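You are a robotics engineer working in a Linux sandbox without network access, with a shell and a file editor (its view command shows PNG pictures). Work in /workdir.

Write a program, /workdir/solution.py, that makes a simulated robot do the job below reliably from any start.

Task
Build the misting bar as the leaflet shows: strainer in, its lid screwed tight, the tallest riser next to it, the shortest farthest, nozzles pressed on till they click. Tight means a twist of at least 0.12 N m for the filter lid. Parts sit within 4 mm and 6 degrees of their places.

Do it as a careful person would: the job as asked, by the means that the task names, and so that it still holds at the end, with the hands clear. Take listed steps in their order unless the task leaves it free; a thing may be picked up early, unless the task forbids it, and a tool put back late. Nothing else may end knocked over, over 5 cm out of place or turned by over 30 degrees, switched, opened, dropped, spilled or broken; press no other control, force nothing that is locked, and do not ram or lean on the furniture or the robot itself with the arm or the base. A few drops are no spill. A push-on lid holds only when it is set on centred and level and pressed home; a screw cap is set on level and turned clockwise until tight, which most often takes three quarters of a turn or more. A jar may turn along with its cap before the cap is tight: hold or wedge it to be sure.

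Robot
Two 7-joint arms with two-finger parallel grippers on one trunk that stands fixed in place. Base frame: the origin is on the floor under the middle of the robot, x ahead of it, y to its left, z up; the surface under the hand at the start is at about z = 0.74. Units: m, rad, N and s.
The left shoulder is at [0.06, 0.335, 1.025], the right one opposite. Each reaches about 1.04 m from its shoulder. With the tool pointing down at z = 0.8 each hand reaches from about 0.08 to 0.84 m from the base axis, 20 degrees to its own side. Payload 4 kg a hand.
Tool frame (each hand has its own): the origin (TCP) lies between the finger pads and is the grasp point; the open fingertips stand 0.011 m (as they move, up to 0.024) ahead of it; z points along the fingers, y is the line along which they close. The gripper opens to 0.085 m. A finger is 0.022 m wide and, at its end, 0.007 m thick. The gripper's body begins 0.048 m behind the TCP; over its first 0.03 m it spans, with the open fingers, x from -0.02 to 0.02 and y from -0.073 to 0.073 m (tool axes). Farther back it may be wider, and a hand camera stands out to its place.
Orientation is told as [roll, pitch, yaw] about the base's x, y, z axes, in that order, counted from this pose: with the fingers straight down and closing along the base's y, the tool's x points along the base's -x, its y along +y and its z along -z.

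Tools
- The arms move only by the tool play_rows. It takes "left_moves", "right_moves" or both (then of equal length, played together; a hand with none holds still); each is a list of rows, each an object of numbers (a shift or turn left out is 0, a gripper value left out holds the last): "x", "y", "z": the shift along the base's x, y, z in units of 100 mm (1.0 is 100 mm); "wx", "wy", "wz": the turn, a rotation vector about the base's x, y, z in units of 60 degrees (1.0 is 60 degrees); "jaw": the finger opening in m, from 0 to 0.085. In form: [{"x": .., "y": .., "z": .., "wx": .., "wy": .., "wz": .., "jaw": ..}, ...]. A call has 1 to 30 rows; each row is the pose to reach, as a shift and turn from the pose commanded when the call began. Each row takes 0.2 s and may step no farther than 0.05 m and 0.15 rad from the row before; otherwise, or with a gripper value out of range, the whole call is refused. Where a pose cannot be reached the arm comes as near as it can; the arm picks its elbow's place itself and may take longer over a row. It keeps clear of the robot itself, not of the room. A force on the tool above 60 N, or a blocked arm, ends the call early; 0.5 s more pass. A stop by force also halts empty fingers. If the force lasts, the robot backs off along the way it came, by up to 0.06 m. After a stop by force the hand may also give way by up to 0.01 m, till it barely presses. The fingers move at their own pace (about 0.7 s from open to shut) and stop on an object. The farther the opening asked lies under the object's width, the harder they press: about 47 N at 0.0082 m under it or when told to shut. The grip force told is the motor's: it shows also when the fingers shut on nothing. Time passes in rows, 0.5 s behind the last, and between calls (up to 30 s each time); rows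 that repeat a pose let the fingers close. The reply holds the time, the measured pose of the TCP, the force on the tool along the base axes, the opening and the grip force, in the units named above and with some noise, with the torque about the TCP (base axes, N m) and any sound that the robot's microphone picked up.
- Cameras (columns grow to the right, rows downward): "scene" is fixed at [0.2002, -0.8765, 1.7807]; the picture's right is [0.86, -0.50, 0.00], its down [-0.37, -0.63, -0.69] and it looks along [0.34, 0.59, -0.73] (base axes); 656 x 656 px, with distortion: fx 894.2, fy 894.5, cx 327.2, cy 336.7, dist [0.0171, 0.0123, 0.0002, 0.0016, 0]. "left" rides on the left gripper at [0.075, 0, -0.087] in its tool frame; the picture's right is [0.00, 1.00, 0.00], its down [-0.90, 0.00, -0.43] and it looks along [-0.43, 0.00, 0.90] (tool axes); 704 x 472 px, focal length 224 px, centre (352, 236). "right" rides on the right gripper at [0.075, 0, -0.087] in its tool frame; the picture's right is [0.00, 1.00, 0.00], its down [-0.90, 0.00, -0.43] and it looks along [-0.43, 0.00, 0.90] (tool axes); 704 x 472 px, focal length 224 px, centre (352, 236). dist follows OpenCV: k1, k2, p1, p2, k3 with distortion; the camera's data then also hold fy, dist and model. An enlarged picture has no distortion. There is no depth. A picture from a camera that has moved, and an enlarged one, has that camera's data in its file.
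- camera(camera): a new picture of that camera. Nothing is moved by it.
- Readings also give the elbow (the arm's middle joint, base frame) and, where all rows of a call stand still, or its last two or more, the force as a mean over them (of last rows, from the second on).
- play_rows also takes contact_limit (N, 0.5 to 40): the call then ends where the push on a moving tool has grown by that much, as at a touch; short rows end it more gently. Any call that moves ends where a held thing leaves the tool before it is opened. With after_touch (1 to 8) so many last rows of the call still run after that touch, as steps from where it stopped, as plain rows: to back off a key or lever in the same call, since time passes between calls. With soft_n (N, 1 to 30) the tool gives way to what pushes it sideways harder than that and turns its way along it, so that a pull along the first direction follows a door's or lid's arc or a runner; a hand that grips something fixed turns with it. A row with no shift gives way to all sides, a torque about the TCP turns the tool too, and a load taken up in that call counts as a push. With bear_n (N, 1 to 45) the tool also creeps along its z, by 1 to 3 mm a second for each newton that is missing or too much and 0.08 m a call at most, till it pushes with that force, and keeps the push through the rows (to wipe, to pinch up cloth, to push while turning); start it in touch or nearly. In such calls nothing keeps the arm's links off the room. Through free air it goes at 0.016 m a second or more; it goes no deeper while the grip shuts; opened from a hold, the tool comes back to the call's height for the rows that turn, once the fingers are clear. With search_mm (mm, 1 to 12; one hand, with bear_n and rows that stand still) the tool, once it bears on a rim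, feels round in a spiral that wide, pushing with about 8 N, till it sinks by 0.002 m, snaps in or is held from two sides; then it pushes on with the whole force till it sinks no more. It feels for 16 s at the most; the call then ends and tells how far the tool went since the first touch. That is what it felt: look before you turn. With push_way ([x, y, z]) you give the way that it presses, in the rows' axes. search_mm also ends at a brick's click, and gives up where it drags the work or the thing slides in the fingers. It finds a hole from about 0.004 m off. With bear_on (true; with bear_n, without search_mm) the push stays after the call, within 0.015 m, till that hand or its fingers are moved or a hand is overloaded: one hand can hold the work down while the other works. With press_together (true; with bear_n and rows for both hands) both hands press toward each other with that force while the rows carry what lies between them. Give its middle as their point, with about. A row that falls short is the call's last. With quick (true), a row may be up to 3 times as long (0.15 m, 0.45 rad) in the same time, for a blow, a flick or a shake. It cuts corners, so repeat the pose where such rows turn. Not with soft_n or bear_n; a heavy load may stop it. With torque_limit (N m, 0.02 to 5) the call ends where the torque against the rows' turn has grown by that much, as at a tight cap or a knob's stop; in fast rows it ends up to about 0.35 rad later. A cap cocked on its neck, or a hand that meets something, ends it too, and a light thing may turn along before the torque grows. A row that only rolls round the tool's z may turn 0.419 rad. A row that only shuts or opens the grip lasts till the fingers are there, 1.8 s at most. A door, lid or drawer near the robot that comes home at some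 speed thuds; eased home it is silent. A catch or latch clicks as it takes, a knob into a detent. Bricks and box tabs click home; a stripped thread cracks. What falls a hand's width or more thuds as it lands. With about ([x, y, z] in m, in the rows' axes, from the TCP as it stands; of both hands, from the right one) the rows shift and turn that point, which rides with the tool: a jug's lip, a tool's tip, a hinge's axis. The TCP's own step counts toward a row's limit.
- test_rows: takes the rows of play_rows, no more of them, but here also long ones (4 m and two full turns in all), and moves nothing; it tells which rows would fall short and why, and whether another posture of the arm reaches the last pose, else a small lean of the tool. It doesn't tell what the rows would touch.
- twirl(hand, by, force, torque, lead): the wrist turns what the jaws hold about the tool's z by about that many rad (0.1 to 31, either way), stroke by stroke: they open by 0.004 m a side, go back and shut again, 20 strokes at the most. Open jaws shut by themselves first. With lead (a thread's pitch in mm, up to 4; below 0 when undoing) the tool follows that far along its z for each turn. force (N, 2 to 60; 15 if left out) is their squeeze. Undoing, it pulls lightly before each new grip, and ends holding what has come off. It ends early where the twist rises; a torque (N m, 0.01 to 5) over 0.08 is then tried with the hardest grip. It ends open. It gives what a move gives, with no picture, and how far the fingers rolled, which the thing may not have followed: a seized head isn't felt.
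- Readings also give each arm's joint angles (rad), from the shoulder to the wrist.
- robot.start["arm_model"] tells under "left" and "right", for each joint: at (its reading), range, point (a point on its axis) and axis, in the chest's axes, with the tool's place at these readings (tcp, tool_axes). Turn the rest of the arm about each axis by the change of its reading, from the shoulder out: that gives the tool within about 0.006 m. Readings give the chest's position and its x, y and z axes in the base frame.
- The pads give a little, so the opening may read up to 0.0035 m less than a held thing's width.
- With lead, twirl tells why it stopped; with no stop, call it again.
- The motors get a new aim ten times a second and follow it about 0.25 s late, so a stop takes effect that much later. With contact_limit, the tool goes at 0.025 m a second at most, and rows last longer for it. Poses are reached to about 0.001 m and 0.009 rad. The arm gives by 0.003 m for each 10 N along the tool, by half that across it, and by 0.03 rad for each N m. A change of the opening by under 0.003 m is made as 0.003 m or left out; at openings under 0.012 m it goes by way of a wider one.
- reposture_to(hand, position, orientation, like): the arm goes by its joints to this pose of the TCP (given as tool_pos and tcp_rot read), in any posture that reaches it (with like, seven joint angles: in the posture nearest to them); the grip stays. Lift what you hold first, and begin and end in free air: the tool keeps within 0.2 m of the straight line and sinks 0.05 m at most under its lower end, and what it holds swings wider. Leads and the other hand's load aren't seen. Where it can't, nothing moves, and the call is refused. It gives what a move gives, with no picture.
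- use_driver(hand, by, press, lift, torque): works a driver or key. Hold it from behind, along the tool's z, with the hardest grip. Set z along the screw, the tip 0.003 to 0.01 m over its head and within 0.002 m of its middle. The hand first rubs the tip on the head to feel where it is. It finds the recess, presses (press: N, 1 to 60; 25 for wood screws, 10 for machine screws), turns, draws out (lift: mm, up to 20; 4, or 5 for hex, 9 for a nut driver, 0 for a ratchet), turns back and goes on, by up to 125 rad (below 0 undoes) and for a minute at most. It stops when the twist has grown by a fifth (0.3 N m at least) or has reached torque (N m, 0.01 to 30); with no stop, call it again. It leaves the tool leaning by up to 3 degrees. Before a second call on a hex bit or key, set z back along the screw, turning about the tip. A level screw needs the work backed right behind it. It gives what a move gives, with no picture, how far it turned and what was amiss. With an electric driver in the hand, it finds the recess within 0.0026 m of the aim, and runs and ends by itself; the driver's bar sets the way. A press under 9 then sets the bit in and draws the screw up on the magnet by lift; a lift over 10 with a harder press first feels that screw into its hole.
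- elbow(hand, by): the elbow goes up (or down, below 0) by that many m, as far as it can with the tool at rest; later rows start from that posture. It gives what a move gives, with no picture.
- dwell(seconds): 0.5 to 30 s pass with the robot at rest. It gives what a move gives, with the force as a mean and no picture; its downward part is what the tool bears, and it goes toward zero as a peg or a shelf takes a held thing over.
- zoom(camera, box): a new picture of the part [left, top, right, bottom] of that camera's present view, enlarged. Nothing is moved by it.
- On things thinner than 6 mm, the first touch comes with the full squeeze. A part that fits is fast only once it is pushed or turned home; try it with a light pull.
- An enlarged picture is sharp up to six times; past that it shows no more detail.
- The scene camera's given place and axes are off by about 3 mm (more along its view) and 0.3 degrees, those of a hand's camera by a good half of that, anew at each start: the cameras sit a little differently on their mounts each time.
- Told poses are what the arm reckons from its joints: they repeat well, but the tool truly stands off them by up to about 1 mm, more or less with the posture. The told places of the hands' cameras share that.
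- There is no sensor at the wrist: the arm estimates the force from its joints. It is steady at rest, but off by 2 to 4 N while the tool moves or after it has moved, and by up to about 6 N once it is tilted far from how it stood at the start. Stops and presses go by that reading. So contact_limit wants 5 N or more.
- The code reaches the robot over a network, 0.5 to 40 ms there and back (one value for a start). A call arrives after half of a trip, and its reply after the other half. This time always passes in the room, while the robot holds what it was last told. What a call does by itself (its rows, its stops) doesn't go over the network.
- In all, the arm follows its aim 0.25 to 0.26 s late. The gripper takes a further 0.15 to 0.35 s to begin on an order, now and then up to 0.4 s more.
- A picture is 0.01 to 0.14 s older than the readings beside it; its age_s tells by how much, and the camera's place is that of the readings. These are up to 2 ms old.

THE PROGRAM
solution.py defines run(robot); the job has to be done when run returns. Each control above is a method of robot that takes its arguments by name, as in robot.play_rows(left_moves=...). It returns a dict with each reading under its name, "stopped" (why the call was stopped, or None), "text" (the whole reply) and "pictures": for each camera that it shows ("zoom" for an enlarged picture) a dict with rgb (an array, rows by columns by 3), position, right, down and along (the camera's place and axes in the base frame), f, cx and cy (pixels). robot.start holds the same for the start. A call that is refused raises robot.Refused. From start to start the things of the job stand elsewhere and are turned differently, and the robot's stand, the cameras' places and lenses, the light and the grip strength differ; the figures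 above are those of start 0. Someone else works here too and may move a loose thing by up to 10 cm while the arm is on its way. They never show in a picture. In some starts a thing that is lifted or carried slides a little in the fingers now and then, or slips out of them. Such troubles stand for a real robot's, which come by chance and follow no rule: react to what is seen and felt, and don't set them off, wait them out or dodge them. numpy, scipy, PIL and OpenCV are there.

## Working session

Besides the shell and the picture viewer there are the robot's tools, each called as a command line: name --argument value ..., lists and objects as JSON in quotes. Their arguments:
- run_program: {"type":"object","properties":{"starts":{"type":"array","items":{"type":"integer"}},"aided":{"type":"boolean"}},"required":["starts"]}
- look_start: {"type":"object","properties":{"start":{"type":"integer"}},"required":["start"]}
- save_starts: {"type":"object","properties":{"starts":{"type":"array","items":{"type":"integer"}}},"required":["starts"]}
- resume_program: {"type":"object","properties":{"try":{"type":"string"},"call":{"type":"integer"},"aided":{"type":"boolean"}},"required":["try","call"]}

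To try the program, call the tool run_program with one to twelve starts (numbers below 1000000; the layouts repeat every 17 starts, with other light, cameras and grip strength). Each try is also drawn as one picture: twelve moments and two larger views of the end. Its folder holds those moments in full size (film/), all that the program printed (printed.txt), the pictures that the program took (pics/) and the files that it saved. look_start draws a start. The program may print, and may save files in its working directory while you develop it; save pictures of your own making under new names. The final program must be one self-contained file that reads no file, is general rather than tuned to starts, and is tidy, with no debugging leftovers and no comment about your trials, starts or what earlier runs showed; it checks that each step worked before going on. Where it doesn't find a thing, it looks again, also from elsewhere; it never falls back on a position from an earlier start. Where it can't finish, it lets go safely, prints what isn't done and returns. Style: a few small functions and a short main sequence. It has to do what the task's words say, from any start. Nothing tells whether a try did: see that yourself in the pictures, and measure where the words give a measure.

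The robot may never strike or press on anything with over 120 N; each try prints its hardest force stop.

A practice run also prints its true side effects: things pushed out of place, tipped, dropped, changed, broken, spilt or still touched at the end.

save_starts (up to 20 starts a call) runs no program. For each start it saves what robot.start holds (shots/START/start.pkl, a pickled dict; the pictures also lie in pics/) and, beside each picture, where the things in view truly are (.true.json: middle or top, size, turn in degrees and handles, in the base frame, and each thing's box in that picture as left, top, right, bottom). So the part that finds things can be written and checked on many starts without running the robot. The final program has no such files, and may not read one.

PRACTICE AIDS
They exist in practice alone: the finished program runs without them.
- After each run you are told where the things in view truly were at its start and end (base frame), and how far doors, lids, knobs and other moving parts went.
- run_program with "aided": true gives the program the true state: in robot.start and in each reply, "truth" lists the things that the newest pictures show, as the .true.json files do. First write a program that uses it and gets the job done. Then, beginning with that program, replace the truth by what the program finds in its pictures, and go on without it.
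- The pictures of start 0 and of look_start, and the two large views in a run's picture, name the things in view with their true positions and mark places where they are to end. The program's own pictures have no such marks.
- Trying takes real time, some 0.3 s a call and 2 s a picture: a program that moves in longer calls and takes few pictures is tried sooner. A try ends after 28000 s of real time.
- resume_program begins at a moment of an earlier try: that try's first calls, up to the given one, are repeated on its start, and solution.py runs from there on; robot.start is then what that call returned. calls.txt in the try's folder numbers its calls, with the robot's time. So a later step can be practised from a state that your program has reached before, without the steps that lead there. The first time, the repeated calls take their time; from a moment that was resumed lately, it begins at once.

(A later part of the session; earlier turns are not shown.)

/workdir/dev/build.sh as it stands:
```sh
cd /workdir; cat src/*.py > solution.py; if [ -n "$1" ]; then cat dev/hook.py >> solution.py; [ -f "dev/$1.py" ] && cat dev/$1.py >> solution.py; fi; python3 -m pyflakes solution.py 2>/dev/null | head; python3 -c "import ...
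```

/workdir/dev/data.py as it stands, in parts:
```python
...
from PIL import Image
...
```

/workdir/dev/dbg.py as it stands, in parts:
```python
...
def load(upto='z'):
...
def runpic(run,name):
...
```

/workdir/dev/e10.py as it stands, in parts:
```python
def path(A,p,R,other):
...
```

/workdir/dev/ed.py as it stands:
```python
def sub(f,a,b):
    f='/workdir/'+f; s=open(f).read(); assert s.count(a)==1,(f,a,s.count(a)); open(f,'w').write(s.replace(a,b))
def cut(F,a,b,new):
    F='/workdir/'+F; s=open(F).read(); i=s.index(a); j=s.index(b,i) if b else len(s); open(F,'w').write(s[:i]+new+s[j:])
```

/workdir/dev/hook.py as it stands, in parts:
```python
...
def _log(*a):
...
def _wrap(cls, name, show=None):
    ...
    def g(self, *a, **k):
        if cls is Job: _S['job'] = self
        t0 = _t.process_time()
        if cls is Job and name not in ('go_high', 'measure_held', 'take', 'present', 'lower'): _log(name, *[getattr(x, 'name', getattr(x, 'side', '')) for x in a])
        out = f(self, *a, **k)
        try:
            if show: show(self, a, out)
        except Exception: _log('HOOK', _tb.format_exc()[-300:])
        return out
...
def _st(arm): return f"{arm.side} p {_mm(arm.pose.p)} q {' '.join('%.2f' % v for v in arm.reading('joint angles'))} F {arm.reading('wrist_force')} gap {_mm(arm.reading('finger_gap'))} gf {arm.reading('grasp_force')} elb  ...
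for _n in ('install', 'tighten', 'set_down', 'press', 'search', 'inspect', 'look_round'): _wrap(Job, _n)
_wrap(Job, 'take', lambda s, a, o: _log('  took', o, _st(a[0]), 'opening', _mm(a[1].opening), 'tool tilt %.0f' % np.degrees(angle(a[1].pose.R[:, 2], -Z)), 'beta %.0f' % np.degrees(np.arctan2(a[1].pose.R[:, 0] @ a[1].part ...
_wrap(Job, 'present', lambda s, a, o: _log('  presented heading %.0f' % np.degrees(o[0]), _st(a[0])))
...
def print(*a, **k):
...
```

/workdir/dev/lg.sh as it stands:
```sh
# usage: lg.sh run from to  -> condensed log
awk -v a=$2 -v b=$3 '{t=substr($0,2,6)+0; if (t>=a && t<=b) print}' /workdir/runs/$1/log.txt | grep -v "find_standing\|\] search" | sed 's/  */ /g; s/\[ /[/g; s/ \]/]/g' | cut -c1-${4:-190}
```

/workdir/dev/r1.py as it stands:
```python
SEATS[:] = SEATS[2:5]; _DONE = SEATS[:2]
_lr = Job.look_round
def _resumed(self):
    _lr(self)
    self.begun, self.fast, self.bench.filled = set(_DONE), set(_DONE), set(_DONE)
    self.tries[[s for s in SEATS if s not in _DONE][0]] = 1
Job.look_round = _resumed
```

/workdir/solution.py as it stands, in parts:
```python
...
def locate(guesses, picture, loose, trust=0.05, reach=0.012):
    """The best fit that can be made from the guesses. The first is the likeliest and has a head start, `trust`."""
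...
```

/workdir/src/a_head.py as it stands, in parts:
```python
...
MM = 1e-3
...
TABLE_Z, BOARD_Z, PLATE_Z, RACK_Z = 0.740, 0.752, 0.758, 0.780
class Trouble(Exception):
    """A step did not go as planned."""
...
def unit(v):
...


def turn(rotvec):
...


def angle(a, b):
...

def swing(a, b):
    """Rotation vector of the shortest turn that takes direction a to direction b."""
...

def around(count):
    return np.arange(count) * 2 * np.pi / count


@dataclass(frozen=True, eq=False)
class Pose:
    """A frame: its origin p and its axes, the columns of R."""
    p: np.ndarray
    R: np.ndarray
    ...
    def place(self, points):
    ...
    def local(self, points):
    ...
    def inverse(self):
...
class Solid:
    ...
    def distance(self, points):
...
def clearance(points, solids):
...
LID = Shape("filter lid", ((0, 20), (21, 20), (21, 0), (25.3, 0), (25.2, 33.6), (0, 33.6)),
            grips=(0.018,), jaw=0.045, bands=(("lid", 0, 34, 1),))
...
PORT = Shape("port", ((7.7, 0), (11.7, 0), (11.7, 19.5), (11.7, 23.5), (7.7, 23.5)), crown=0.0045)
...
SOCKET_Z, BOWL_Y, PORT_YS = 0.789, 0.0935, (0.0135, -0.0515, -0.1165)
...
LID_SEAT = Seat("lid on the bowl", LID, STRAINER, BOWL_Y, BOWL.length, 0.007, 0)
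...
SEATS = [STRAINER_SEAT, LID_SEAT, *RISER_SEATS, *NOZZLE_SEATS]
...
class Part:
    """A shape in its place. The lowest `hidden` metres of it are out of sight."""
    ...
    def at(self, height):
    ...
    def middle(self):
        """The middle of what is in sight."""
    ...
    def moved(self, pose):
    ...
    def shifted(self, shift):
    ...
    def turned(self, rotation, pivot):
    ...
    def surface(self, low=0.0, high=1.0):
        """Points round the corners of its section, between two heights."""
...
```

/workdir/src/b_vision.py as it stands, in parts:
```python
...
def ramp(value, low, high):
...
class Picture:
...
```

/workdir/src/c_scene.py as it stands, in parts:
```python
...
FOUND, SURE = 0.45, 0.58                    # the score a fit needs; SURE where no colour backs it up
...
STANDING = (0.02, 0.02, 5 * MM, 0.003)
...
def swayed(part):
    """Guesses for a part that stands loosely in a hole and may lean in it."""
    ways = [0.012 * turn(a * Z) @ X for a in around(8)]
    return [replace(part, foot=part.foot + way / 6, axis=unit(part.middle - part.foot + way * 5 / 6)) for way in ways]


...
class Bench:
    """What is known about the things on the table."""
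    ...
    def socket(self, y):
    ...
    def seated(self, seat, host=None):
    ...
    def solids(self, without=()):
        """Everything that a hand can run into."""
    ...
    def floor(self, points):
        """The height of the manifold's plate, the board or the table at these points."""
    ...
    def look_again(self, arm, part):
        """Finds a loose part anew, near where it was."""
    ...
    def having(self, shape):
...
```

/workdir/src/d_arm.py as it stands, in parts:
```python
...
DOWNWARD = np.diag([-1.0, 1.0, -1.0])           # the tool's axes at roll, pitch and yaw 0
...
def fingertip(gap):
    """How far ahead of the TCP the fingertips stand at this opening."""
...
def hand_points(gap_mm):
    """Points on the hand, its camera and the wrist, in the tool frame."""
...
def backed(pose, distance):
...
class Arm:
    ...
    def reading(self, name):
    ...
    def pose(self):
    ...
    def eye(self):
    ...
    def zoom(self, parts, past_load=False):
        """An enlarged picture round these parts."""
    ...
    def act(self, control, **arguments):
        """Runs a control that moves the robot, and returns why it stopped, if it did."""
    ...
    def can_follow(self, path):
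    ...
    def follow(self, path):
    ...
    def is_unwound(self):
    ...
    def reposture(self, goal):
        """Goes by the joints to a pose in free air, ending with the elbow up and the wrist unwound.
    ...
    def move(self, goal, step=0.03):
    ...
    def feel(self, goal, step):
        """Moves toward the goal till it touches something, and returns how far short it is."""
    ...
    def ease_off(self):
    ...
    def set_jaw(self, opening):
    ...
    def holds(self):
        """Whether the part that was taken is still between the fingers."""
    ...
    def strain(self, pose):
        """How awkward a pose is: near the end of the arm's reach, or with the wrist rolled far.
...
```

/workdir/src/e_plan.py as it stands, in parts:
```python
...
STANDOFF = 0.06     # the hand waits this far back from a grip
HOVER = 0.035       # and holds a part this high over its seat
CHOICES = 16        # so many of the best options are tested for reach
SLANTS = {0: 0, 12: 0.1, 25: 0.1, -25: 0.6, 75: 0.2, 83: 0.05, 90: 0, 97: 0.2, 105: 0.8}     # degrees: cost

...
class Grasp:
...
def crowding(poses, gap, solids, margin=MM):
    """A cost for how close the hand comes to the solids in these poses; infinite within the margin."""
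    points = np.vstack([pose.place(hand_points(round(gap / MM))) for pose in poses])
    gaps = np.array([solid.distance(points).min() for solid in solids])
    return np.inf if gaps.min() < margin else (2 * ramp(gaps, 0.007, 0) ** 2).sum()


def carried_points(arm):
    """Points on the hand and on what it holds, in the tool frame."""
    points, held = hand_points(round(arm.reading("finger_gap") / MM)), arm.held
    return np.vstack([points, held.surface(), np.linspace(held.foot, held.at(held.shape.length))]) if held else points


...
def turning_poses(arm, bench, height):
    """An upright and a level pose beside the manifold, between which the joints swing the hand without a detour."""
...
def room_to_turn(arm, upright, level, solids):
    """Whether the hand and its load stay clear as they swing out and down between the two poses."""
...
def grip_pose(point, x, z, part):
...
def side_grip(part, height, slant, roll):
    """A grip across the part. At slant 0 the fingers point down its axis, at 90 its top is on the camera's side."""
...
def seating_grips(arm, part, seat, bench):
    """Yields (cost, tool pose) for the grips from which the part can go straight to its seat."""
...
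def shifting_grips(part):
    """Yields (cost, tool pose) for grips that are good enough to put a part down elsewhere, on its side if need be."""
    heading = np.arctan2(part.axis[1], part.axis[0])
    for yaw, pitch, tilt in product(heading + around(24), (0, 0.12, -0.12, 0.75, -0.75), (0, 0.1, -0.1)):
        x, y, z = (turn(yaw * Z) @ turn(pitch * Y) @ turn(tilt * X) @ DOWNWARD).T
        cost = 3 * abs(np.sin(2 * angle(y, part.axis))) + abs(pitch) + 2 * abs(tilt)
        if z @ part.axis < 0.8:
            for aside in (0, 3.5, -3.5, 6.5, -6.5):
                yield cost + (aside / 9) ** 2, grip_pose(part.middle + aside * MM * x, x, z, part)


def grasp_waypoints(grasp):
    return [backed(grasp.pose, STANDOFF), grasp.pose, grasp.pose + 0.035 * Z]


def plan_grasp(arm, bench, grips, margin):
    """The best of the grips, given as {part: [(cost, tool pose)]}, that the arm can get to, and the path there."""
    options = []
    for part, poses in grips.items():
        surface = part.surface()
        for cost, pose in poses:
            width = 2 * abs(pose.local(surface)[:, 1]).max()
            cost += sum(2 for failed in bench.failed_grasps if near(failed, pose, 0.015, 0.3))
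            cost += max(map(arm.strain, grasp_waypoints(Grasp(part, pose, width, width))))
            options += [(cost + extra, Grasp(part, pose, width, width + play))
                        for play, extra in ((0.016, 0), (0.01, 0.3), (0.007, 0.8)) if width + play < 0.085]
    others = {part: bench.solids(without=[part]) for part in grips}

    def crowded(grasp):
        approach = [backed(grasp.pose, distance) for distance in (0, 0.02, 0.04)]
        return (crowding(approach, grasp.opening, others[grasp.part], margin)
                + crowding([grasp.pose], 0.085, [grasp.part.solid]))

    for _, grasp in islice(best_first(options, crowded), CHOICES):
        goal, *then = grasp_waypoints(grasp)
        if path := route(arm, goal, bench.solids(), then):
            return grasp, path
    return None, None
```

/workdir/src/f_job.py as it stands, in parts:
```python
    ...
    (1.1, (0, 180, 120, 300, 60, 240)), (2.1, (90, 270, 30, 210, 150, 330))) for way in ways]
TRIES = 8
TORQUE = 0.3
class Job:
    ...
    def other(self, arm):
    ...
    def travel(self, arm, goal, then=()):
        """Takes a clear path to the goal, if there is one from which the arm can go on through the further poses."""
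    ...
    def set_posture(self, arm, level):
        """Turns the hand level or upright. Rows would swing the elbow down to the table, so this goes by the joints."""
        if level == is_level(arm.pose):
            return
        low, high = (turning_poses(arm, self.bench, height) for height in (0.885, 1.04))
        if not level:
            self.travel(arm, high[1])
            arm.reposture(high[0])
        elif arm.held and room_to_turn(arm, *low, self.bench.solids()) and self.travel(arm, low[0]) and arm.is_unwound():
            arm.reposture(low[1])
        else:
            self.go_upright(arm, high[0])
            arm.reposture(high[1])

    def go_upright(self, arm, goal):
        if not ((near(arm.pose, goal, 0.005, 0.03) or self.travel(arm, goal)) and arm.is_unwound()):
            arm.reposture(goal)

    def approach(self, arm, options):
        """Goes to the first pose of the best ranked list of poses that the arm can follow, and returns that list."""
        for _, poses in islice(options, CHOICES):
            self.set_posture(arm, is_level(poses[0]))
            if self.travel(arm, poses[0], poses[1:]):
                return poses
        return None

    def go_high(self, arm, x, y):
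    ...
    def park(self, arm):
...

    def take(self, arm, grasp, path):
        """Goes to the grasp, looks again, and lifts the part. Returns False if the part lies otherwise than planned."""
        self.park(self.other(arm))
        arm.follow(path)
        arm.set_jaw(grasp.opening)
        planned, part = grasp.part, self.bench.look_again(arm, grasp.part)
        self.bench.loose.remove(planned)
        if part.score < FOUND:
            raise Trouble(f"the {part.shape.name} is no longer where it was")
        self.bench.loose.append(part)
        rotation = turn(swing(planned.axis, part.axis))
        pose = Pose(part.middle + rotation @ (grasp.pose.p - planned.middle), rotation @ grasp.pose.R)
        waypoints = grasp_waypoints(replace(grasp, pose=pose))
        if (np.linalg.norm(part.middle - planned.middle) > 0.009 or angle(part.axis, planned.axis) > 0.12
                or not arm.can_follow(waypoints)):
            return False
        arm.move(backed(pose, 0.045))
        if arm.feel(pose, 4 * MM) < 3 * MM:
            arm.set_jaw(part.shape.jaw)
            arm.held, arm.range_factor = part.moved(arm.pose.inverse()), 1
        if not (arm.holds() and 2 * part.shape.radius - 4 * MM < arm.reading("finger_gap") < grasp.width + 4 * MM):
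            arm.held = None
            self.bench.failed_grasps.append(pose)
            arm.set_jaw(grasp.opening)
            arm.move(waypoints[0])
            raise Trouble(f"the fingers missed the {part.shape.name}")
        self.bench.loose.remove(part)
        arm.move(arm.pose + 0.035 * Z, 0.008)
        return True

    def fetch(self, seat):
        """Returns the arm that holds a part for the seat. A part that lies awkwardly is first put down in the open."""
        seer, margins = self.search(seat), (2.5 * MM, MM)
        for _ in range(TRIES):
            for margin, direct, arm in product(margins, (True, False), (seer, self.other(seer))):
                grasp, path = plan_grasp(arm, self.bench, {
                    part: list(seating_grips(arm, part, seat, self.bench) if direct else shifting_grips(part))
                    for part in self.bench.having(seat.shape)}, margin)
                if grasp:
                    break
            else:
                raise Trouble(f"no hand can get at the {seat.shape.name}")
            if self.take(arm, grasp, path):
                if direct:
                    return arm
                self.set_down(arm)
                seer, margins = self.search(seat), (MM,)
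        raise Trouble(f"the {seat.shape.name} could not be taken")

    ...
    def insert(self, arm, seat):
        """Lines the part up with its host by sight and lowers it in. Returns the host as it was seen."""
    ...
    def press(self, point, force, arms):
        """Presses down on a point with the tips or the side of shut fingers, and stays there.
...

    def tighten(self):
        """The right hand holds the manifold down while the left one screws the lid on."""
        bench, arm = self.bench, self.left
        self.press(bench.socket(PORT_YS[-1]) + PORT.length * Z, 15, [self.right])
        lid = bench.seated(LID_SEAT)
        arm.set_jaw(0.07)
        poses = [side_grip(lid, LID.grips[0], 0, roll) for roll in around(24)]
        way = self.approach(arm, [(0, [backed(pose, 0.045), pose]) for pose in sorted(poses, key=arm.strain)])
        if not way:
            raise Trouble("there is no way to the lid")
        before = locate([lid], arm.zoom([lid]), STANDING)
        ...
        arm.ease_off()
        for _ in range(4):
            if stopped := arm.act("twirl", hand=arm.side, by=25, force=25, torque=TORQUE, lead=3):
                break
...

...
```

```bash
cd /workdir && cat > dev/t_cover.py <<'E'
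import sys; sys.path.insert(0,'/workdir/dev')
from dbg import *
S=load('e'); X,Y,Z=np.eye(3); MM=1e-3
def bench(run):
    names=sorted((f.split('/')[-1][:-5] for f in glob.glob(f'/workdir/runs/{run}/pics/*.json') if 'zoom' not in f and 'scene' not in f and 'true' not in f), key=lambda n:int(n.split('_')[0]))
    pics=[S.Picture(runpic(run,n)) for n in names[:8]]; return S.Bench([p for p in pics if p.axes[2][2]<-.98][:2])
class FA(S.Arm):
    def __init__(s,side):
        s.side=side; s.sign=1 if side=='left' else -1; s.shoulder=np.array([.06,.335*s.sign,1.025]); s.held=None
S.route=lambda arm,goal,solids,then=():[goal]
def sample(b,rng,shape,where):
    while True:
        tilt=rng.choice([90,90,90,90,90,124,0,180] if shape is S.NOZZLE else [90,90,90,90,90,90,0,180]); axis=S.turn(rng.uniform(0,7)*Z)@S.turn(np.radians(tilt)*Y)@Z
        side=rng.choice([-1,1])
        p={'man':lambda:b.manifold.place([side*rng.uniform(.02,.045),rng.uniform(-.15,.15),0]),'rack':lambda:b.rack.place([rng.uniform(-.1,.1),side*rng.uniform(.03,.045),0]),
           'leaf':lambda:b.leaflet.place([-rng.uniform(.0,.04),rng.uniform(-.2,.2),0])}[where]()
        part=S.Part(shape,p-axis*shape.length/2,axis); pts=part.surface(); part=part.shifted(-(pts[:,2]-b.floor(pts)).min()*Z+.3*MM*Z)
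        if np.ptp(b.floor(part.surface()))==0 and S.clearance(part.surface(),b.solids())>0: return part
def plan(b,part,seat):
    b.loose=[part]
    for arm in (FA('right'),FA('left')):
        for direct in (False,):
            g,_=S.plan_grasp(arm,b,{part:list(S.seating_grips(arm,part,seat,b) if direct else S.shifting_grips(part))},MM)
            if g: return g
if __name__=='__main__':
    b=bench(sys.argv[1]); N=int(sys.argv[2])
    for shape,filled,seat in ((S.NOZZLE,S.SEATS[:7],S.SEATS[7]),(S.STRAINER,[],S.SEATS[0]))[:int(sys.argv[3])]:
      for where in sys.argv[4:]:
        rng=np.random.default_rng(1); b.filled=set(filled); b.screwed=.009; bad=[]; t=time.time(); tilts=[]
        for i in range(N):
            b.loose=[]; part=sample(b,rng,shape,where); g=plan(b,part,seat)
            if not g: bad.append(f"({' '.join('%.0f'%v for v in b.manifold.local(part.middle)[:2]*1e3)} t{np.degrees(S.angle(part.axis,Z)):.0f} y{np.degrees(np.arctan2(part.axis[1],part.axis[0])):.0f})")
            else: tilts.append(round(np.degrees(S.angle(g.pose.R[:,2],-Z))))
        print(shape.name,where,'fail',len(bad),'of',N,'%.1fs each'%((time.time()-t)/N),'tilts',sorted(S.Counter(tilts).items()),'\n   ',' '.join(bad[:14]),flush=True)
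E
python3 dev/t_cover.py 039_start11 30 2 man rack leaf
```

```text
Still running in the background as job /tmp/bash_jobs.1000/21269f523f0f (pid 10970).
```

```bash
cat /tmp/bash_jobs.1000/21269f523f0f/stdout | cut -c1-420
```

```text
nozzle man fail 18 of 30 20.6s each tilts [(0, 3), (7, 2), (9, 3), (43, 4)] 
    (-25 -71 t180 y162) (34 -67 t124 y-69) (30 1 t0 y0) (33 33 t90 y-50) (-25 11 t90 y70) (30 18 t180 y22) (-27 124 t180 y-48) (28 13 t90 y87) (30 62 t90 y176) (-28 -42 t90 y-56) (30 -5 t180 y-66) (-28 32 t90 y-85) (33 13 t124 y52) (29 -35 t90 y88)
```

```bash
kill -- -$(cat /tmp/bash_jobs.1000/21269f523f0f/pid); cd /workdir && cat /tmp/bash_jobs.1000/21269f523f0f/stdout | tail -2 | cut -c1-300; cat > dev/t_cov2.py <<'E'
# which hand orientations leave room for a drag / a grip beside the manifold (vectorised, geometry only)
import sys; sys.path.insert(0,'/workdir/dev')
from t_cover import *
from itertools import product
b=bench(sys.argv[1]); b.filled=set(S.SEATS[:7]); b.screwed=.009; b.loose=[]; solids=b.solids(); arms=FA('right'),FA('left')
rng=np.random.default_rng(1); parts=[sample(b,rng,S.NOZZLE,'man') for i in range(30)]
def free(pose,gap,solids):
    if min(a.strain(pose+.035*Z) for a in arms)==np.inf: return False
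    pts=pose.place(S.hand_points(gap))
    return all(s.distance(pts).min()>MM for s in solids)
leans=[0*X]+[S.turn(a*Z)@X*t for t in (.12,.25,.4,.6,.8) for a in S.around(12)]
for part in parts:
    near=sorted(solids,key=lambda s:s.distance(part.middle)); top=part.middle+(part.surface()[:,2].max()-part.middle[2])*Z; t=time.time(); n=0; first=None
    for lean,yaw in product(leans,S.around(24)):
        R=S.turn(lean)@S.turn(yaw*Z)@S.DOWNWARD
        corners=np.array([[x,y,S.fingertip(0)] for x in (-.011,0,.011) for y in (-.007,0,.007)])@R.T
        low=corners[corners[:,2]<corners[:,2].min()+1e-3].mean(0)
        if free(S.Pose(top-low,R),0,near): n+=1; first=first or (np.degrees(np.linalg.norm(lean)).round(),np.degrees(yaw).round())
    print((b.manifold.local(part.middle)[:2]*1e3).round(),'t%.0f'%np.degrees(S.angle(part.axis,Z)),'drag poses',n,first and [float(v) for v in first],end=' | ')
E
timeout 500 python3 dev/t_cov2.py 039_start11
```

```text
nozzle man fail 18 of 30 20.6s each tilts [(0, 3), (7, 2), (9, 3), (43, 4)] 
    (-25 -71 t180 y162) (34 -67 t124 y-69) (30 1 t0 y0) (33 33 t90 y-50) (-25 11 t90 y70) (30 18 t180 y22) (-27 124 t180 y-48) (28 13 t90 y87) (30 62 t90 y176) (-28 -42 t90 y-56) (30 -5 t180 y-66) (-28 32 t90 y-85) (33 13 t124 y52) (29 -35 t90 y88)
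[-28. -14.] t0 drag poses 121 [23.0, 0.0] | [-25. -71.] t180 drag poses 78 [34.0, 0.0] | [ 34. -67.] t124 drag poses 8 [23.0, 0.0] | [ -31. -131.] t90 drag poses 315 [0.0, 0.0] | [ -25. -126.] t0 drag poses 74 [7.0, 30.0] | [  26. -128.] t0 drag poses 84 [7.0, 150.0] | [30.  1.] t0 drag poses 0 None | [33. 33.] t90 drag poses 0 None | [ -27. -110.] t124 drag poses 78 [23.0, 165.0] | [-25.  11.] t90 drag poses 4 [46.0, 45.0] | [-34.  -0.] t180 drag poses 157 [14.0, 165.0] | [30. 18.] t180 drag poses 0 None | [ 30. 134.] t90 drag poses 162 [0.0, 30.0] | [-27. 124.] t180 drag poses 56 [7.0, 120.0] | [ -32. -139.] t124 drag poses 569 [0.0, 0.0] | [-30.  53.] t90 drag poses 26 [34.0, 45.0] | [-34. -22.] t180 drag poses 160 [14.0, 90.0] | [-32.  42.] t180 drag poses 164 [14.0, 90.0] | [28. 13.] t90 drag poses 0 None | [30. 62.] t90 drag poses 0 None | [-28. -42.] t90 drag poses 43 [46.0, 45.0] | [30. -5.] t180 drag poses 0 None | [-28.  32.] t90 drag poses 43 [23.0, 315.0] | [ -24. -129.] t90 drag poses 25 [7.0, 30.0] | [33. 13.] t124 drag poses 2 [23.0, 165.0] | [ 29. -35.] t90 drag poses 0 None | [ -29. -125.] t180 drag poses 207 [0.0, 15.0] | [ 32. -61.] t90 drag poses 4 [23.0, 0.0] | [27. 66.] t90 drag poses 0 None | [ 31. 116.] t90 drag poses 0 None | 
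```

```bash
cd /workdir
python3 - <<'E'
import sys; sys.path.insert(0,'dev')
from ed import *
cut('src/e_plan.py','    gaps = np.array([solid.distance','def carried_points','''    cost = 0
    for solid in solids:
        room = solid.distance(points).min()
        if room < margin:
            return np.inf
        cost += 2 * ramp(room, 0.007, 0) ** 2
    return cost


''')
cut('src/e_plan.py','    for yaw, pitch, tilt in product(heading','def grasp_waypoints','''    for yaw, pitch, tilt in product(heading + around(24), PITCHES, (0, 0.1, -0.1)):
        x, y, z = (turn(yaw * Z) @ turn(pitch * Y) @ turn(tilt * X) @ DOWNWARD).T
        cost = 3 * abs(np.sin(2 * angle(y, part.axis))) + abs(pitch) + 2 * abs(tilt)
        if z @ part.axis < 0.8:
            for aside, shy in product((0, 3.5, -3.5, 6.5, -6.5), (0, 2.5, 4.5) if abs(pitch) > 0.2 else (0,)):
                pose = grip_pose(part.middle + aside * MM * x, x, z, part)
                yield cost + (aside / 9) ** 2 + (shy / 3) ** 2, backed(pose, shy * MM)


''')
sub('src/e_plan.py','SLANTS = {','PITCHES = 0, 0.12, -0.12, 0.3, -0.3, 0.5, -0.5, 0.75, -0.75     # of a hand that only shifts a part\nSLANTS = {')
sub('src/e_plan.py','''    others = {part: bench.solids(without=[part]) for part in grips}''','''    others = {part: sorted(bench.solids(without=[part]), key=lambda s: s.distance(part.middle)) for part in grips}''')
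sub('dev/t_cover.py',"""p={'man':""","""p={'front':lambda:b.manifold.place([-rng.uniform(.02,.04),rng.uniform(-.15,.15),0]),'man':""")
E
(timeout 550 python3 dev/t_cover.py 039_start11 24 1 front > /tmp/c1.txt 2>&1 &) ; timeout 550 python3 dev/t_cover.py 039_start11 16 1 rack leaf; sleep 5; cat /tmp/c1.txt
```

```text
nozzle rack fail 0 of 16 2.0s each tilts [(0, 12), (7, 2), (17, 1), (43, 1)] 
    
nozzle leaf fail 1 of 16 1.6s each tilts [(17, 11), (18, 1), (29, 1), (43, 2)] 
    (139 71 t180 y-45)
```

```bash
sleep 60; cat /tmp/c1.txt; pgrep -f t_cover | wc -l
```

```text
nozzle front fail 1 of 24 3.9s each tilts [(0, 3), (7, 4), (17, 1), (18, 2), (29, 1), (43, 12)] 
    (-26 124 t180 y-48)
0
```

```bash
cd /workdir && cat dev/res.py; head -3 dev/r1.py; awk '$2>690 && $2<696' runs/039_start11/calls.txt | head -8 | cut -c1-100
```

```text
_lr = Job.look_round
def _resumed(self):
    _lr(self)
    self.begun, self.fast, self.bench.filled = set(_DONE), set(_DONE), set(_DONE)
    self.tries[[s for s in SEATS if s not in _DONE][0]] = 1
Job.look_round = _resumed
SEATS[:] = SEATS[2:5]; _DONE = SEATS[:2]
_lr = Job.look_round
def _resumed(self):
476 691.2 s reposture_to
477 691.2 s test_rows
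478 692.6 s play_rows
479 694.1 s play_rows
480 694.1 s camera
481 694.9 s zoom
```

```bash
cd /workdir && (echo 'SEATS[:] = SEATS[2:]; _DONE = SEATS[:5]'; cat dev/res.py) > dev/r1.py && sh dev/build.sh r1
```

```text
1536 solution.py
```

resume_program --try "039_start11" --call 479 --aided true

```text
start 11: the program ran to its end; ended at 892 s after 138 calls; force stops 0; side effects: none; picture: runs/041_start11/film.png
truly, at the start (base frame, m): strainer middle [0.65, 0.249, 0.778], turned -175.0 degrees; tall riser middle [0.68, -0.217, 0.827], turned -90.0 degrees; medium riser middle [0.74, -0.217, 0.812], turned -90.0 degrees; short riser middle [0.62, -0.217, 0.797], turned -90.0 degrees; filter lid middle [0.782, 0.293, 0.769], turned -69.0 degrees; mist nozzle middle [0.637, -0.274, 0.762], turned -51.0 degrees; mist nozzle middle [0.629, -0.379, 0.751], turned -144.0 degrees; mist nozzle middle [0.732, -0.343, 0.75], turned -83.0 degrees; mist manifold middle [0.68, 0.0, 0.789], turned -90.0 degrees
truly, at the end (base frame, m): strainer middle [0.65, 0.249, 0.778], turned -175.0 degrees; tall riser middle [0.68, 0.013, 0.86], turned -73.0 degrees; medium riser middle [0.68, -0.052, 0.845], turned -80.0 degrees; short riser middle [0.68, -0.117, 0.83], turned -81.0 degrees; filter lid middle [0.782, 0.293, 0.769], turned -69.0 degrees; mist nozzle middle [0.68, -0.052, 0.903], turned -170.0 degrees; mist nozzle middle [0.68, -0.117, 0.873], turned -82.0 degrees; mist nozzle middle [0.68, 0.013, 0.933], turned 178.0 degrees
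Trying again: the right arm stopped: stopped in row 2 (right hand): the held thing left the tool; the commanded pose is now the measured one
The misting bar is built.
```

```bash
cd /workdir && sh dev/lg.sh 041_start11 694 830 190 | grep -v "sits\|inspect\|install" | head -30
```

```text
[694.1] look_round
[696.2] act reposture_to None left p [550.3 259.4 1049.9] q 0.32 0.27 0.21 1.57 -0.03 1.05 -0.12 F [-0.9 1.1 0.8] gap 85.3 gf 0.1 elb [169. 300. 1430.] 
[696.2] fit#1 look_at nozzle 0.66 foot [660. -65.8 776.7] tilt 124.9 err [0.2 4.1 -0.3] tilt 124
[696.2] fit#2 look_at nozzle 0.26 foot [723.7 47.8 785.9] tilt 174.2 err [68.8 106.7 2.9] tilt 124
[696.2] fit#3 look_at nozzle 0.20 foot [748.2 242. 752.] tilt 0.0 err [68.2 229. -167.] tilt 0
[696.2] fit#4 look_at nozzle 0.12 foot [739.3 212.1 752.] tilt 0.0 err [59.3 199.1 -167.] tilt 0
[696.2] fit#5 look_at nozzle 0.18 foot [750.4 241.3 752.] tilt 0.0 err [70.4 228.3 -167.] tilt 0
[696.2] fit#6 look_at nozzle 0.24 foot [726.4 69. 758.] tilt 0.0 err [72.4 129. 3.] tilt 124
[696.2] fit#7 look_at nozzle 0.26 foot [726.7 69. 758.] tilt 0.0 err [72.7 129. 3.] tilt 124
[696.2] fit#8 look_at nozzle 0.20 foot [747.1 213.2 752.] tilt 0.0 err [67.1 200.2 -167.] tilt 0
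[738.5] fit#9 look_at nozzle 0.67 foot [660. -65.9 776.7] tilt 124.9 err [0.2 4.1 -0.3] tilt 124
[756.8] fit#10 look_at nozzle 0.66 foot [657.5 -69.1 776.7] tilt 124.8 err [-2.3 0.8 -0.3] tilt 124
[760.9] feel short 0.9 lat [-0.3 -0.5] F [-1.9 2. 1.] 
[764.0] took True right p [636.4 -59.3 820.8] q 1.06 0.88 0.67 1.85 0.14 -0.07 -0.90 F [-1.3 2.4 -1.4] gap 26.9 gf 42.9 elb [224. -47. 1289.] opening 49.9 tool tilt 43 beta -101
[764.0] set_down right
[773.4] feel short 3.6 lat [0.6 -0.1] F [-1.6 3. 2.] stop
[781.8] fit#11 look_at nozzle 0.69 foot [492.9 -332.6 749.9] tilt 90.0 err [-0.9 1.8 -1.1] tilt 88
[788.4] fit#12 look_at nozzle 0.75 foot [491.6 -334.4 749.9] tilt 90.0 err [-2.2 -0. -1.1] tilt 88
[792.4] feel short 0.8 lat [0.2 -0.8] F [-1.6 3.1 1.6] 
[795.4] took True right p [497.3 -328.4 802.4] q -0.16 0.65 -0.24 1.86 0.24 0.65 0.72 F [0. 1.3 -0.4] gap 20.4 gf 0.0 elb [310. -377. 1360.] opening 35.9 tool tilt 0 beta 90
[796.2] act play_rows stopped in row 2 (right hand): the held thing left the tool; the commanded pose is now the measured one right p [497.2 -328.5 803.2] q -0.16 0.65 -0.24 1.86 0.24 0.66 0
[796.2] >> Trying again: the right arm stopped: stopped in row 2 (right hand): the held thing left the tool; the commanded pose is now the measured one
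[818.8] fit#18 look_at nozzle 0.72 foot [585. -143.9 761.9] tilt 90.0 err [-0.8 5.6 -1.1] tilt 90
[826.0] fit#19 look_at nozzle 0.77 foot [584.7 -148.3 761.9] tilt 90.0 err [-1.2 1.2 -1.1] tilt 90
[830.0] feel short 0.7 lat [-0.3 -0.4] F [-0.7 3.3 0.] 
```

```bash
cd /workdir; sh dev/build.sh; awk 'length>120 {print FILENAME":"FNR": "$0}' src/*.py; python3 - <<'E'
import ast,re,collections
s=open('/workdir/solution.py').read(); t=ast.parse(s)
names=collections.Counter(re.findall(r'[A-Za-z_]\w*',s))
for n in ast.walk(t):
    if isinstance(n,(ast.FunctionDef,ast.ClassDef)) and names[n.name]<2: print('unused',n.name)
    if isinstance(n,ast.Name) and isinstance(n.ctx,ast.Store) and names[n.id]<2: print('unused',n.id)
    if isinstance(n,ast.Attribute) and isinstance(n.ctx,ast.Store) and names[n.attr]<2: print('unused',n.attr)
    if isinstance(n,ast.FunctionDef) and n.end_lineno-n.lineno>22: print('long',n.name,n.end_lineno-n.lineno)
E
```

```text
1429 solution.py
src/c_scene.py:173:             ring = np.array([[part.at(seat.shape.waist) + turn(a * Z) @ X * 0.7 * seat.shape.radius for a in around(16)]])
src/c_scene.py:203:             feet = [self.released[shape] * [1, 1, 0] + [x, y, 0] for x, y in product(np.arange(-3, 4) * 0.015, repeat=2)]
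src/d_arm.py:71:         return Pose(self.reading("tool_pos"), Rotation.from_euler("xyz", self.reading("tcp_rot")).as_matrix() @ DOWNWARD)
src/f_job.py:4: OFFSETS = [0 * X] + [turn(np.radians(way) * Z) @ X * size * MM for size, ways in (       # tried in turn to get a part in
src/f_job.py:37:         elif arm.held and room_to_turn(arm, *low, self.bench.solids()) and self.travel(arm, low[0]) and arm.is_unwound():
src/f_job.py:174:             guesses = [guess.shifted(slide * MM * guess.axis).turned(turn(lean * np.cross(pose.R[:, 1], guess.axis)), pivot)
long fit 24
long match 23
unused __matmul__
unused __add__
long take 28
long tighten 27
```

```bash
cd /workdir && python3 - <<'E'
import sys; sys.path.insert(0,'dev')
from ed import *
sub('src/a_head.py','''def around(count):
    return np.arange(count) * 2 * np.pi / count
''','''def around(count):
    return np.arange(count) * 2 * np.pi / count


def circle(radius, count):
    """Points on a level circle about the origin."""
    return radius * np.c_[np.cos(around(count)), np.sin(around(count)), np.zeros(count)]
''')
sub('src/c_scene.py','''            ring = np.array([[part.at(seat.shape.waist) + turn(a * Z) @ X * 0.7 * seat.shape.radius for a in around(16)]])
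''','''            ring = part.at(seat.shape.waist) + circle(0.7 * seat.shape.radius, 16)[None]
''')
sub('src/c_scene.py','''    ways = [0.012 * turn(a * Z) @ X for a in around(8)]
    return [replace(part, foot=part.foot + way / 6, axis=unit(part.middle - part.foot + way * 5 / 6)) for way in ways]
''','''    return [replace(part, foot=part.foot + way, axis=unit(part.middle - part.foot + 5 * way))
            for way in circle(2 * MM, 8)]
''')
sub('src/c_scene.py','''            feet = [self.released[shape] * [1, 1, 0] + [x, y, 0] for x, y in product(np.arange(-3, 4) * 0.015, repeat=2)]
''','''            steps = np.arange(-3, 4) * 0.015
            feet = [self.released[shape] * [1, 1, 0] + [x, y, 0] for x, y in product(steps, steps)]
''')
sub('src/d_arm.py','''        return Pose(self.reading("tool_pos"), Rotation.from_euler("xyz", self.reading("tcp_rot")).as_matrix() @ DOWNWARD)
''','''        rotation = Rotation.from_euler("xyz", self.reading("tcp_rot")).as_matrix()
        return Pose(self.reading("tool_pos"), rotation @ DOWNWARD)
''')
cut('src/f_job.py','OFFSETS = ','TRIES = 8','''OFFSETS = [0 * X, *circle(1.1 * MM, 6)[[0, 3, 2, 5, 1, 4]], *circle(2.1 * MM, 12)[[3, 9, 1, 7, 5, 11]]]   # to feel round
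''')
sub('src/f_job.py','''        low, high = (turning_poses(arm, self.bench, height) for height in (0.885, 1.04))
''','''        low, high = (turning_poses(arm, self.bench, height) for height in (0.885, 1.04))
        keep_low = level and arm.held and room_to_turn(arm, *low, self.bench.solids())
''')
cut('src/f_job.py','        if not level:\n            self.travel(arm, high[1])','    def go_upright','''        if keep_low and self.travel(arm, low[0]) and arm.is_unwound():
            arm.reposture(low[1])
        elif level:
            self.go_upright(arm, high[0])
            arm.reposture(high[1])
        else:
            self.travel(arm, high[1])
            arm.reposture(high[0])

''')
cut('src/f_job.py','    def take(self','    def fetch(','''    def line_up(self, arm, grasp):
        """Looks at the part again from close by, and returns the grasp made good; None if it needs a new plan."""
        planned, part = grasp.part, self.bench.look_again(arm, grasp.part)
        self.bench.loose.remove(planned)
        if part.score < FOUND:
            raise Trouble(f"the {part.shape.name} is no longer where it was")
        self.bench.loose.append(part)
        rotation = turn(swing(planned.axis, part.axis))
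        pose = Pose(part.middle + rotation @ (grasp.pose.p - planned.middle), rotation @ grasp.pose.R)
        as_planned = np.linalg.norm(part.middle - planned.middle) < 0.009 and angle(part.axis, planned.axis) < 0.12
        return replace(grasp, part=part, pose=pose) if as_planned and arm.can_follow(waypoints(pose)) else None

    def take(self, arm, grasp):
        """Shuts the fingers on the part and lifts it."""
        part, pose = grasp.part, grasp.pose
        arm.move(backed(pose, 0.045))
        if arm.feel(pose, 4 * MM) < 3 * MM:
            arm.set_jaw(part.shape.jaw)
            arm.held, arm.range_factor = part.moved(arm.pose.inverse()), 1
        if not (arm.holds() and 2 * part.shape.radius - 4 * MM < arm.reading("finger_gap") < grasp.width + 4 * MM):
            arm.held = None
            self.bench.failed_grasps.append(pose)
            arm.set_jaw(grasp.opening)
            arm.move(backed(pose, STANDOFF))
            raise Trouble(f"the fingers missed the {part.shape.name}")
        self.bench.loose.remove(part)
        arm.move(arm.pose + LIFT * Z, 0.008)

    def choose_grasp(self, seat, seer, margins):
        """Returns an arm, a grasp, the path to it, and whether the part can go to its seat in that grasp."""
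        for margin, direct, arm in product(margins, (True, False), (seer, self.other(seer))):
            grips = {part: seating_grips(arm, part, seat, self.bench) if direct else shifting_grips(part)
                     for part in self.bench.having(seat.shape)}
            if plan := plan_grasp(arm, self.bench, grips, margin):
                return arm, *plan, direct
        raise Trouble(f"no hand can get at the {seat.shape.name}")

''')
cut('src/f_job.py','            for margin, direct, arm in product(margins, (True, False), (seer, self.other(seer))):\n                grasp, path','                if direct:\n                    return arm','''            arm, grasp, path, direct = self.choose_grasp(seat, seer, margins)
            self.park(self.other(arm))
            arm.follow(path)
            arm.set_jaw(grasp.opening)
            if grasp := self.line_up(arm, grasp):
                self.take(arm, grasp)
''')
sub('src/e_plan.py','''def grasp_waypoints(grasp):
    return [backed(grasp.pose, STANDOFF), grasp.pose, grasp.pose + 0.035 * Z]
''','''def waypoints(grip):
    """The poses before a grip, at it and after it."""
    return [backed(grip, STANDOFF), grip, grip + LIFT * Z]
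''')
sub('src/e_plan.py','grasp_waypoints(Grasp(part, pose, width, width))','waypoints(pose)')
sub('src/e_plan.py','grasp_waypoints(grasp)','waypoints(grasp.pose)')
sub('src/e_plan.py','    return None, None\n','    return None\n')
sub('src/e_plan.py','HOVER = 0.035       # and holds','LIFT = 0.035        # lifts a part by this much before it moves on\nHOVER = 0.035       # and holds')
sub('src/e_plan.py','given as {part: [(cost, tool pose)]}','given as (cost, tool pose) for each part')
sub('src/f_job.py','''            guesses = [guess.shifted(slide * MM * guess.axis).turned(turn(lean * np.cross(pose.R[:, 1], guess.axis)), pivot)
                       for guess, slide, lean in product(guesses, sorted(range(-20, 9, 4), key=abs), (0, 0.03, -0.03))]
''','''            slid = [guess.shifted(k * MM * guess.axis) for guess in guesses for k in sorted(range(-20, 9, 4), key=abs)]
            guesses = [guess.turned(turn(lean * np.cross(pose.R[:, 1], guess.axis)), pivot)
                       for guess in slid for lean in (0, 0.03, -0.03)]
''')
cut('src/f_job.py','    def tighten(self):','        for _ in range(4):\n            if stopped := arm.act("twirl"','''    def embrace_lid(self, arm):
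        """Brings the open fingers round the lid on the bowl, and returns the lid as it was seen."""
        expected = self.bench.seated(LID_SEAT)
        arm.set_jaw(0.07)
        poses = [side_grip(expected, LID.grips[0], 0, roll) for roll in around(24)]
        way = self.approach(arm, [(0, [backed(pose, 0.045), pose]) for pose in sorted(poses, key=arm.strain)])
        if not way:
            raise Trouble("there is no way to the lid")
        lid = locate([expected], arm.zoom([expected]), STANDING)
        if lid.score < FOUND:
            raise Trouble("the lid is not where it was")
        pose = way[1] + (lid.middle - expected.middle) * [1, 1, 0]
        arm.move(backed(pose, 0.04))
        if arm.feel(pose, 4 * MM) > 3 * MM:
            raise Trouble("the fingers do not get round the lid")
        arm.ease_off()
        return lid

    def tighten(self):
        """The right hand holds the manifold down while the left one screws the lid on."""
        bench, arm = self.bench, self.left
        self.press(bench.socket(PORT_YS[-1]) + PORT.length * Z, 15, [self.right])
        before = self.embrace_lid(arm)
''')
sub('dev/hook.py',"""_log('  took', o, _st(a[0])""","""_log('  took', _st(a[0])""")
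sub('dev/hook.py',"'take', 'present', 'lower')","'take', 'present', 'lower')")
sub('dev/t_cover.py',"g,_=S.plan_grasp(","g,_=(lambda r:r or (None,None))(S.plan_grasp(")
sub('dev/t_cover.py',"S.shifting_grips(part))},MM)","S.shifting_grips(part))},MM))")
E
sh dev/build.sh; awk 'length>120 {print FILENAME":"FNR": "$0}' src/*.py; sed -n '/def fetch/,/def set_down/p' src/f_job.py; python3 -c "
import importlib.util,numpy as np
sp=importlib.util.spec_from_file_location('s','/workdir/solution.py'); m=importlib.util.module_from_spec(sp); import sys; sys.modules['s']=m; sp.loader.exec_module(m); print((np.array(m.OFFSETS)[:,:2]*1e3).round(1).tolist())"; rm -rf __pycache__
```

```text
1448 solution.py
src/f_job.py:4: OFFSETS = [0 * X, *circle(1.1 * MM, 6)[[0, 3, 2, 5, 1, 4]], *circle(2.1 * MM, 12)[[3, 9, 1, 7, 5, 11]]]   # to feel round
    def fetch(self, seat):
        """Returns the arm that holds a part for the seat. A part that lies awkwardly is first put down in the open."""
        seer, margins = self.search(seat), (2.5 * MM, MM)
        for _ in range(TRIES):
            arm, grasp, path, direct = self.choose_grasp(seat, seer, margins)
            self.park(self.other(arm))
            arm.follow(path)
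            arm.set_jaw(grasp.opening)
            if grasp := self.line_up(arm, grasp):
                self.take(arm, grasp)
                if direct:
                    return arm
                self.set_down(arm)
                seer, margins = self.search(seat), (MM,)
        raise Trouble(f"the {seat.shape.name} could not be taken")

    def set_down(self, arm):
[[0.0, 0.0], [1.1, 0.0], [-1.1, 0.0], [-0.5, 1.0], [0.6, -1.0], [0.6, 1.0], [-0.6, -1.0], [0.0, 2.1], [-0.0, -2.1], [1.8, 1.0], [-1.8, -1.0], [-1.8, 1.0], [1.8, -1.1]]
```

```bash
cd /workdir && python3 - <<'E'
import sys; sys.path.insert(0,'dev')
from ed import *
cut('src/f_job.py','OFFSETS = ','TRIES = 8','''# tried in turn to get a part in
OFFSETS = [0 * X, *circle(1.1 * MM, 6)[[0, 3, 2, 5, 1, 4]], *circle(2.1 * MM, 12)[[3, 9, 1, 7, 5, 11]]]
''')
E
sh dev/build.sh dbg; mkdir -p keep; cp -r src keep/src_042
```

```text
1574 solution.py
```

run_program --starts '[35,36,43,44,45,48]' --aided true

```text
start 35: the program ran to its end; ended at 655 s after 464 calls; force stops 0; side effects: none; picture: runs/042_start35/film.png
truly, at the start (base frame, m): strainer middle [0.503, 0.223, 0.755], turned -95.0 degrees; tall riser middle [0.68, -0.217, 0.827], turned -90.0 degrees; medium riser middle [0.74, -0.217, 0.812], turned -90.0 degrees; short riser middle [0.62, -0.217, 0.797], turned -90.0 degrees; filter lid middle [0.728, 0.301, 0.769], turned 52.0 degrees; mist nozzle middle [0.584, -0.264, 0.762], turned 47.0 degrees; mist nozzle middle [0.686, -0.312, 0.762], turned 17.0 degrees; mist nozzle middle [0.728, -0.279, 0.762], turned 50.0 degrees; mist manifold middle [0.68, 0.0, 0.789], turned -90.0 degrees; green potting board middle [0.67, -0.002, 0.76], turned -90.0 degrees
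truly, at the end (base frame, m): strainer middle [0.68, 0.094, 0.815], turned 19.0 degrees; tall riser middle [0.68, 0.014, 0.86], turned -72.0 degrees; medium riser middle [0.68, -0.051, 0.845], turned -79.0 degrees; short riser middle [0.68, -0.116, 0.83], turned -82.0 degrees; filter lid middle [0.68, 0.094, 0.829], turned 29.0 degrees; mist nozzle middle [0.68, -0.051, 0.903], turned -157.0 degrees; mist nozzle middle [0.68, 0.014, 0.933], turned -109.0 degrees; mist nozzle middle [0.68, -0.116, 0.873], turned -105.0 degrees
The misting bar is built.

start 36: the program ran to its end; ended at 726 s after 506 calls; force stops 0; side effects: none; picture: runs/042_start36/film.png
truly, at the start (base frame, m): strainer middle [0.579, 0.22, 0.778], turned -58.0 degrees; tall riser middle [0.68, -0.117, 0.827], turned -90.0 degrees; medium riser middle [0.74, -0.117, 0.812], turned -90.0 degrees; short riser middle [0.62, -0.117, 0.797], turned -90.0 degrees; filter lid middle [0.73, 0.333, 0.769], turned -90.0 degrees; mist nozzle middle [0.658, -0.154, 0.762], turned -103.0 degrees; mist nozzle middle [0.712, -0.157, 0.762], turned -5.0 degrees; mist nozzle middle [0.766, -0.165, 0.762], turned 120.0 degrees; mist manifold middle [0.68, 0.1, 0.789], turned -90.0 degrees; green potting board middle [0.67, 0.098, 0.76], turned -90.0 degrees
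truly, at the end (base frame, m): tall riser middle [0.68, 0.114, 0.86], turned -62.0 degrees; medium riser middle [0.68, 0.048, 0.845], turned -79.0 degrees; short riser middle [0.681, -0.016, 0.83], turned -81.0 degrees; filter lid middle [0.68, 0.194, 0.829], turned -94.0 degrees; mist nozzle middle [0.681, 0.049, 0.904], turned 20.0 degrees; mist nozzle middle [0.68, 0.114, 0.933], turned -142.0 degrees; mist nozzle middle [0.681, -0.016, 0.873], turned -140.0 degrees
Trying again: the nozzle is no longer where it was
Trying again: the right arm stopped: stopped in row 17 (right hand): the held thing left the tool; the commanded pose is now the measured one
The misting bar is built.

start 43: the program ran to its end; ended at 625 s after 451 calls; force stops 0; side effects: none; picture: runs/042_start43/film.png
truly, at the start (base frame, m): strainer middle [0.585, 0.156, 0.778], turned -29.0 degrees; tall riser middle [0.68, -0.217, 0.827], turned -90.0 degrees; medium riser middle [0.74, -0.217, 0.812], turned -90.0 degrees; short riser middle [0.62, -0.217, 0.797], turned -90.0 degrees; filter lid middle [0.705, 0.337, 0.767], turned 166.0 degrees; mist nozzle middle [0.56, -0.229, 0.763], turned 105.0 degrees; mist nozzle middle [0.69, -0.292, 0.766], turned -90.0 degrees; mist nozzle middle [0.771, -0.309, 0.763], turned -11.0 degrees; mist manifold middle [0.68, 0.0, 0.789], turned -90.0 degrees; green potting board middle [0.67, -0.002, 0.76], turned -90.0 degrees
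truly, at the end (base frame, m): tall riser middle [0.681, 0.014, 0.86], turned -71.0 degrees; medium riser middle [0.682, -0.051, 0.845], turned -81.0 degrees; short riser middle [0.682, -0.116, 0.83], turned -84.0 degrees; filter lid middle [0.681, 0.094, 0.829], turned 128.0 degrees; mist nozzle middle [0.681, 0.014, 0.933], turned 170.0 degrees; mist nozzle middle [0.682, -0.051, 0.903], turned -80.0 degrees; mist nozzle middle [0.681, -0.116, 0.873], turned -108.0 degrees
The misting bar is built.

start 44: the program ran to its end; ended at 592 s after 393 calls; force stops 0; side effects: none; picture: runs/042_start44/film.png
truly, at the start (base frame, m): strainer middle [0.613, 0.233, 0.778], turned -109.0 degrees; tall riser middle [0.68, -0.217, 0.827], turned -90.0 degrees; medium riser middle [0.74, -0.217, 0.812], turned -90.0 degrees; short riser middle [0.62, -0.217, 0.797], turned -90.0 degrees; filter lid middle [0.733, 0.31, 0.769], turned 149.0 degrees; mist nozzle middle [0.596, -0.263, 0.762], turned -131.0 degrees; mist nozzle middle [0.692, -0.31, 0.762], turned 51.0 degrees; mist nozzle middle [0.786, -0.284, 0.762], turned 50.0 degrees; mist manifold middle [0.68, 0.0, 0.789], turned -90.0 degrees
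truly, at the end (base frame, m): strainer middle [0.681, 0.094, 0.815], turned -121.0 degrees; tall riser middle [0.681, 0.014, 0.86], turned -73.0 degrees; medium riser middle [0.681, -0.051, 0.845], turned -77.0 degrees; short riser middle [0.682, -0.116, 0.83], turned -85.0 degrees; filter lid middle [0.681, 0.094, 0.829], turned 132.0 degrees; mist nozzle middle [0.682, -0.116, 0.873], turned -151.0 degrees; mist nozzle middle [0.681, 0.014, 0.933], turned -150.0 degrees; mist nozzle middle [0.681, -0.051, 0.903], turned 158.0 degrees
The misting bar is built.

start 45: the program ran to its end; ended at 646 s after 447 calls; force stops 0; side effects: none; picture: runs/042_start45/film.png
truly, at the start (base frame, m): strainer middle [0.65, 0.249, 0.778], turned -175.0 degrees; tall riser middle [0.68, -0.217, 0.827], turned -90.0 degrees; medium riser middle [0.74, -0.217, 0.812], turned -90.0 degrees; short riser middle [0.62, -0.217, 0.797], turned -90.0 degrees; filter lid middle [0.782, 0.293, 0.769], turned -69.0 degrees; mist nozzle middle [0.637, -0.274, 0.762], turned -51.0 degrees; mist nozzle middle [0.629, -0.379, 0.751], turned -144.0 degrees; mist nozzle middle [0.732, -0.343, 0.75], turned -83.0 degrees; mist manifold middle [0.68, 0.0, 0.789], turned -90.0 degrees; green potting board middle [0.67, -0.002, 0.76], turned -90.0 degrees
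truly, at the end (base frame, m): tall riser middle [0.682, 0.014, 0.86], turned -70.0 degrees; medium riser middle [0.683, -0.051, 0.845], turned -79.0 degrees; short riser middle [0.683, -0.116, 0.83], turned -79.0 degrees; filter lid middle [0.681, 0.094, 0.829], turned -88.0 degrees; mist nozzle middle [0.683, -0.051, 0.903], turned -131.0 degrees; mist nozzle middle [0.682, 0.014, 0.933], turned -115.0 degrees; mist nozzle middle [0.684, -0.115, 0.873], turned -138.0 degrees
The misting bar is built.

start 48: the program ran to its end; ended at 1250 s after 707 calls; force stops 0; side effects: none; picture: runs/042_start48/film.png
truly, at the start (base frame, m): strainer middle [0.454, 0.253, 0.754], turned -97.0 degrees; tall riser middle [0.63, -0.167, 0.827], turned -90.0 degrees; medium riser middle [0.69, -0.167, 0.812], turned -90.0 degrees; short riser middle [0.57, -0.167, 0.797], turned -90.0 degrees; filter lid middle [0.687, 0.302, 0.769], turned -23.0 degrees; mist nozzle middle [0.567, -0.207, 0.762], turned -23.0 degrees; mist nozzle middle [0.71, -0.299, 0.751], turned 100.0 degrees; mist nozzle middle [0.79, -0.216, 0.751], turned -153.0 degrees
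truly, at the end (base frame, m): tall riser middle [0.631, 0.064, 0.86], turned -78.0 degrees; medium riser middle [0.63, -0.001, 0.845], turned -73.0 degrees; short riser middle [0.631, -0.066, 0.83], turned 46.0 degrees; filter lid middle [0.63, 0.144, 0.829], turned -39.0 degrees; mist nozzle middle [0.631, 0.064, 0.933], turned -134.0 degrees; mist nozzle middle [0.631, -0.066, 0.873], turned -63.0 degrees; mist nozzle middle [0.63, -0.001, 0.903], turned 48.0 degrees
Trying again: the right arm stopped: stopped in row 20 (right hand): the held thing left the tool; the commanded pose is now the measured one
Trying again: no short riser is in sight
Trying again: the right arm stopped: stopped in row 14 (right hand): the held thing left the tool; the commanded pose is now the measured one
The misting bar is built.
```

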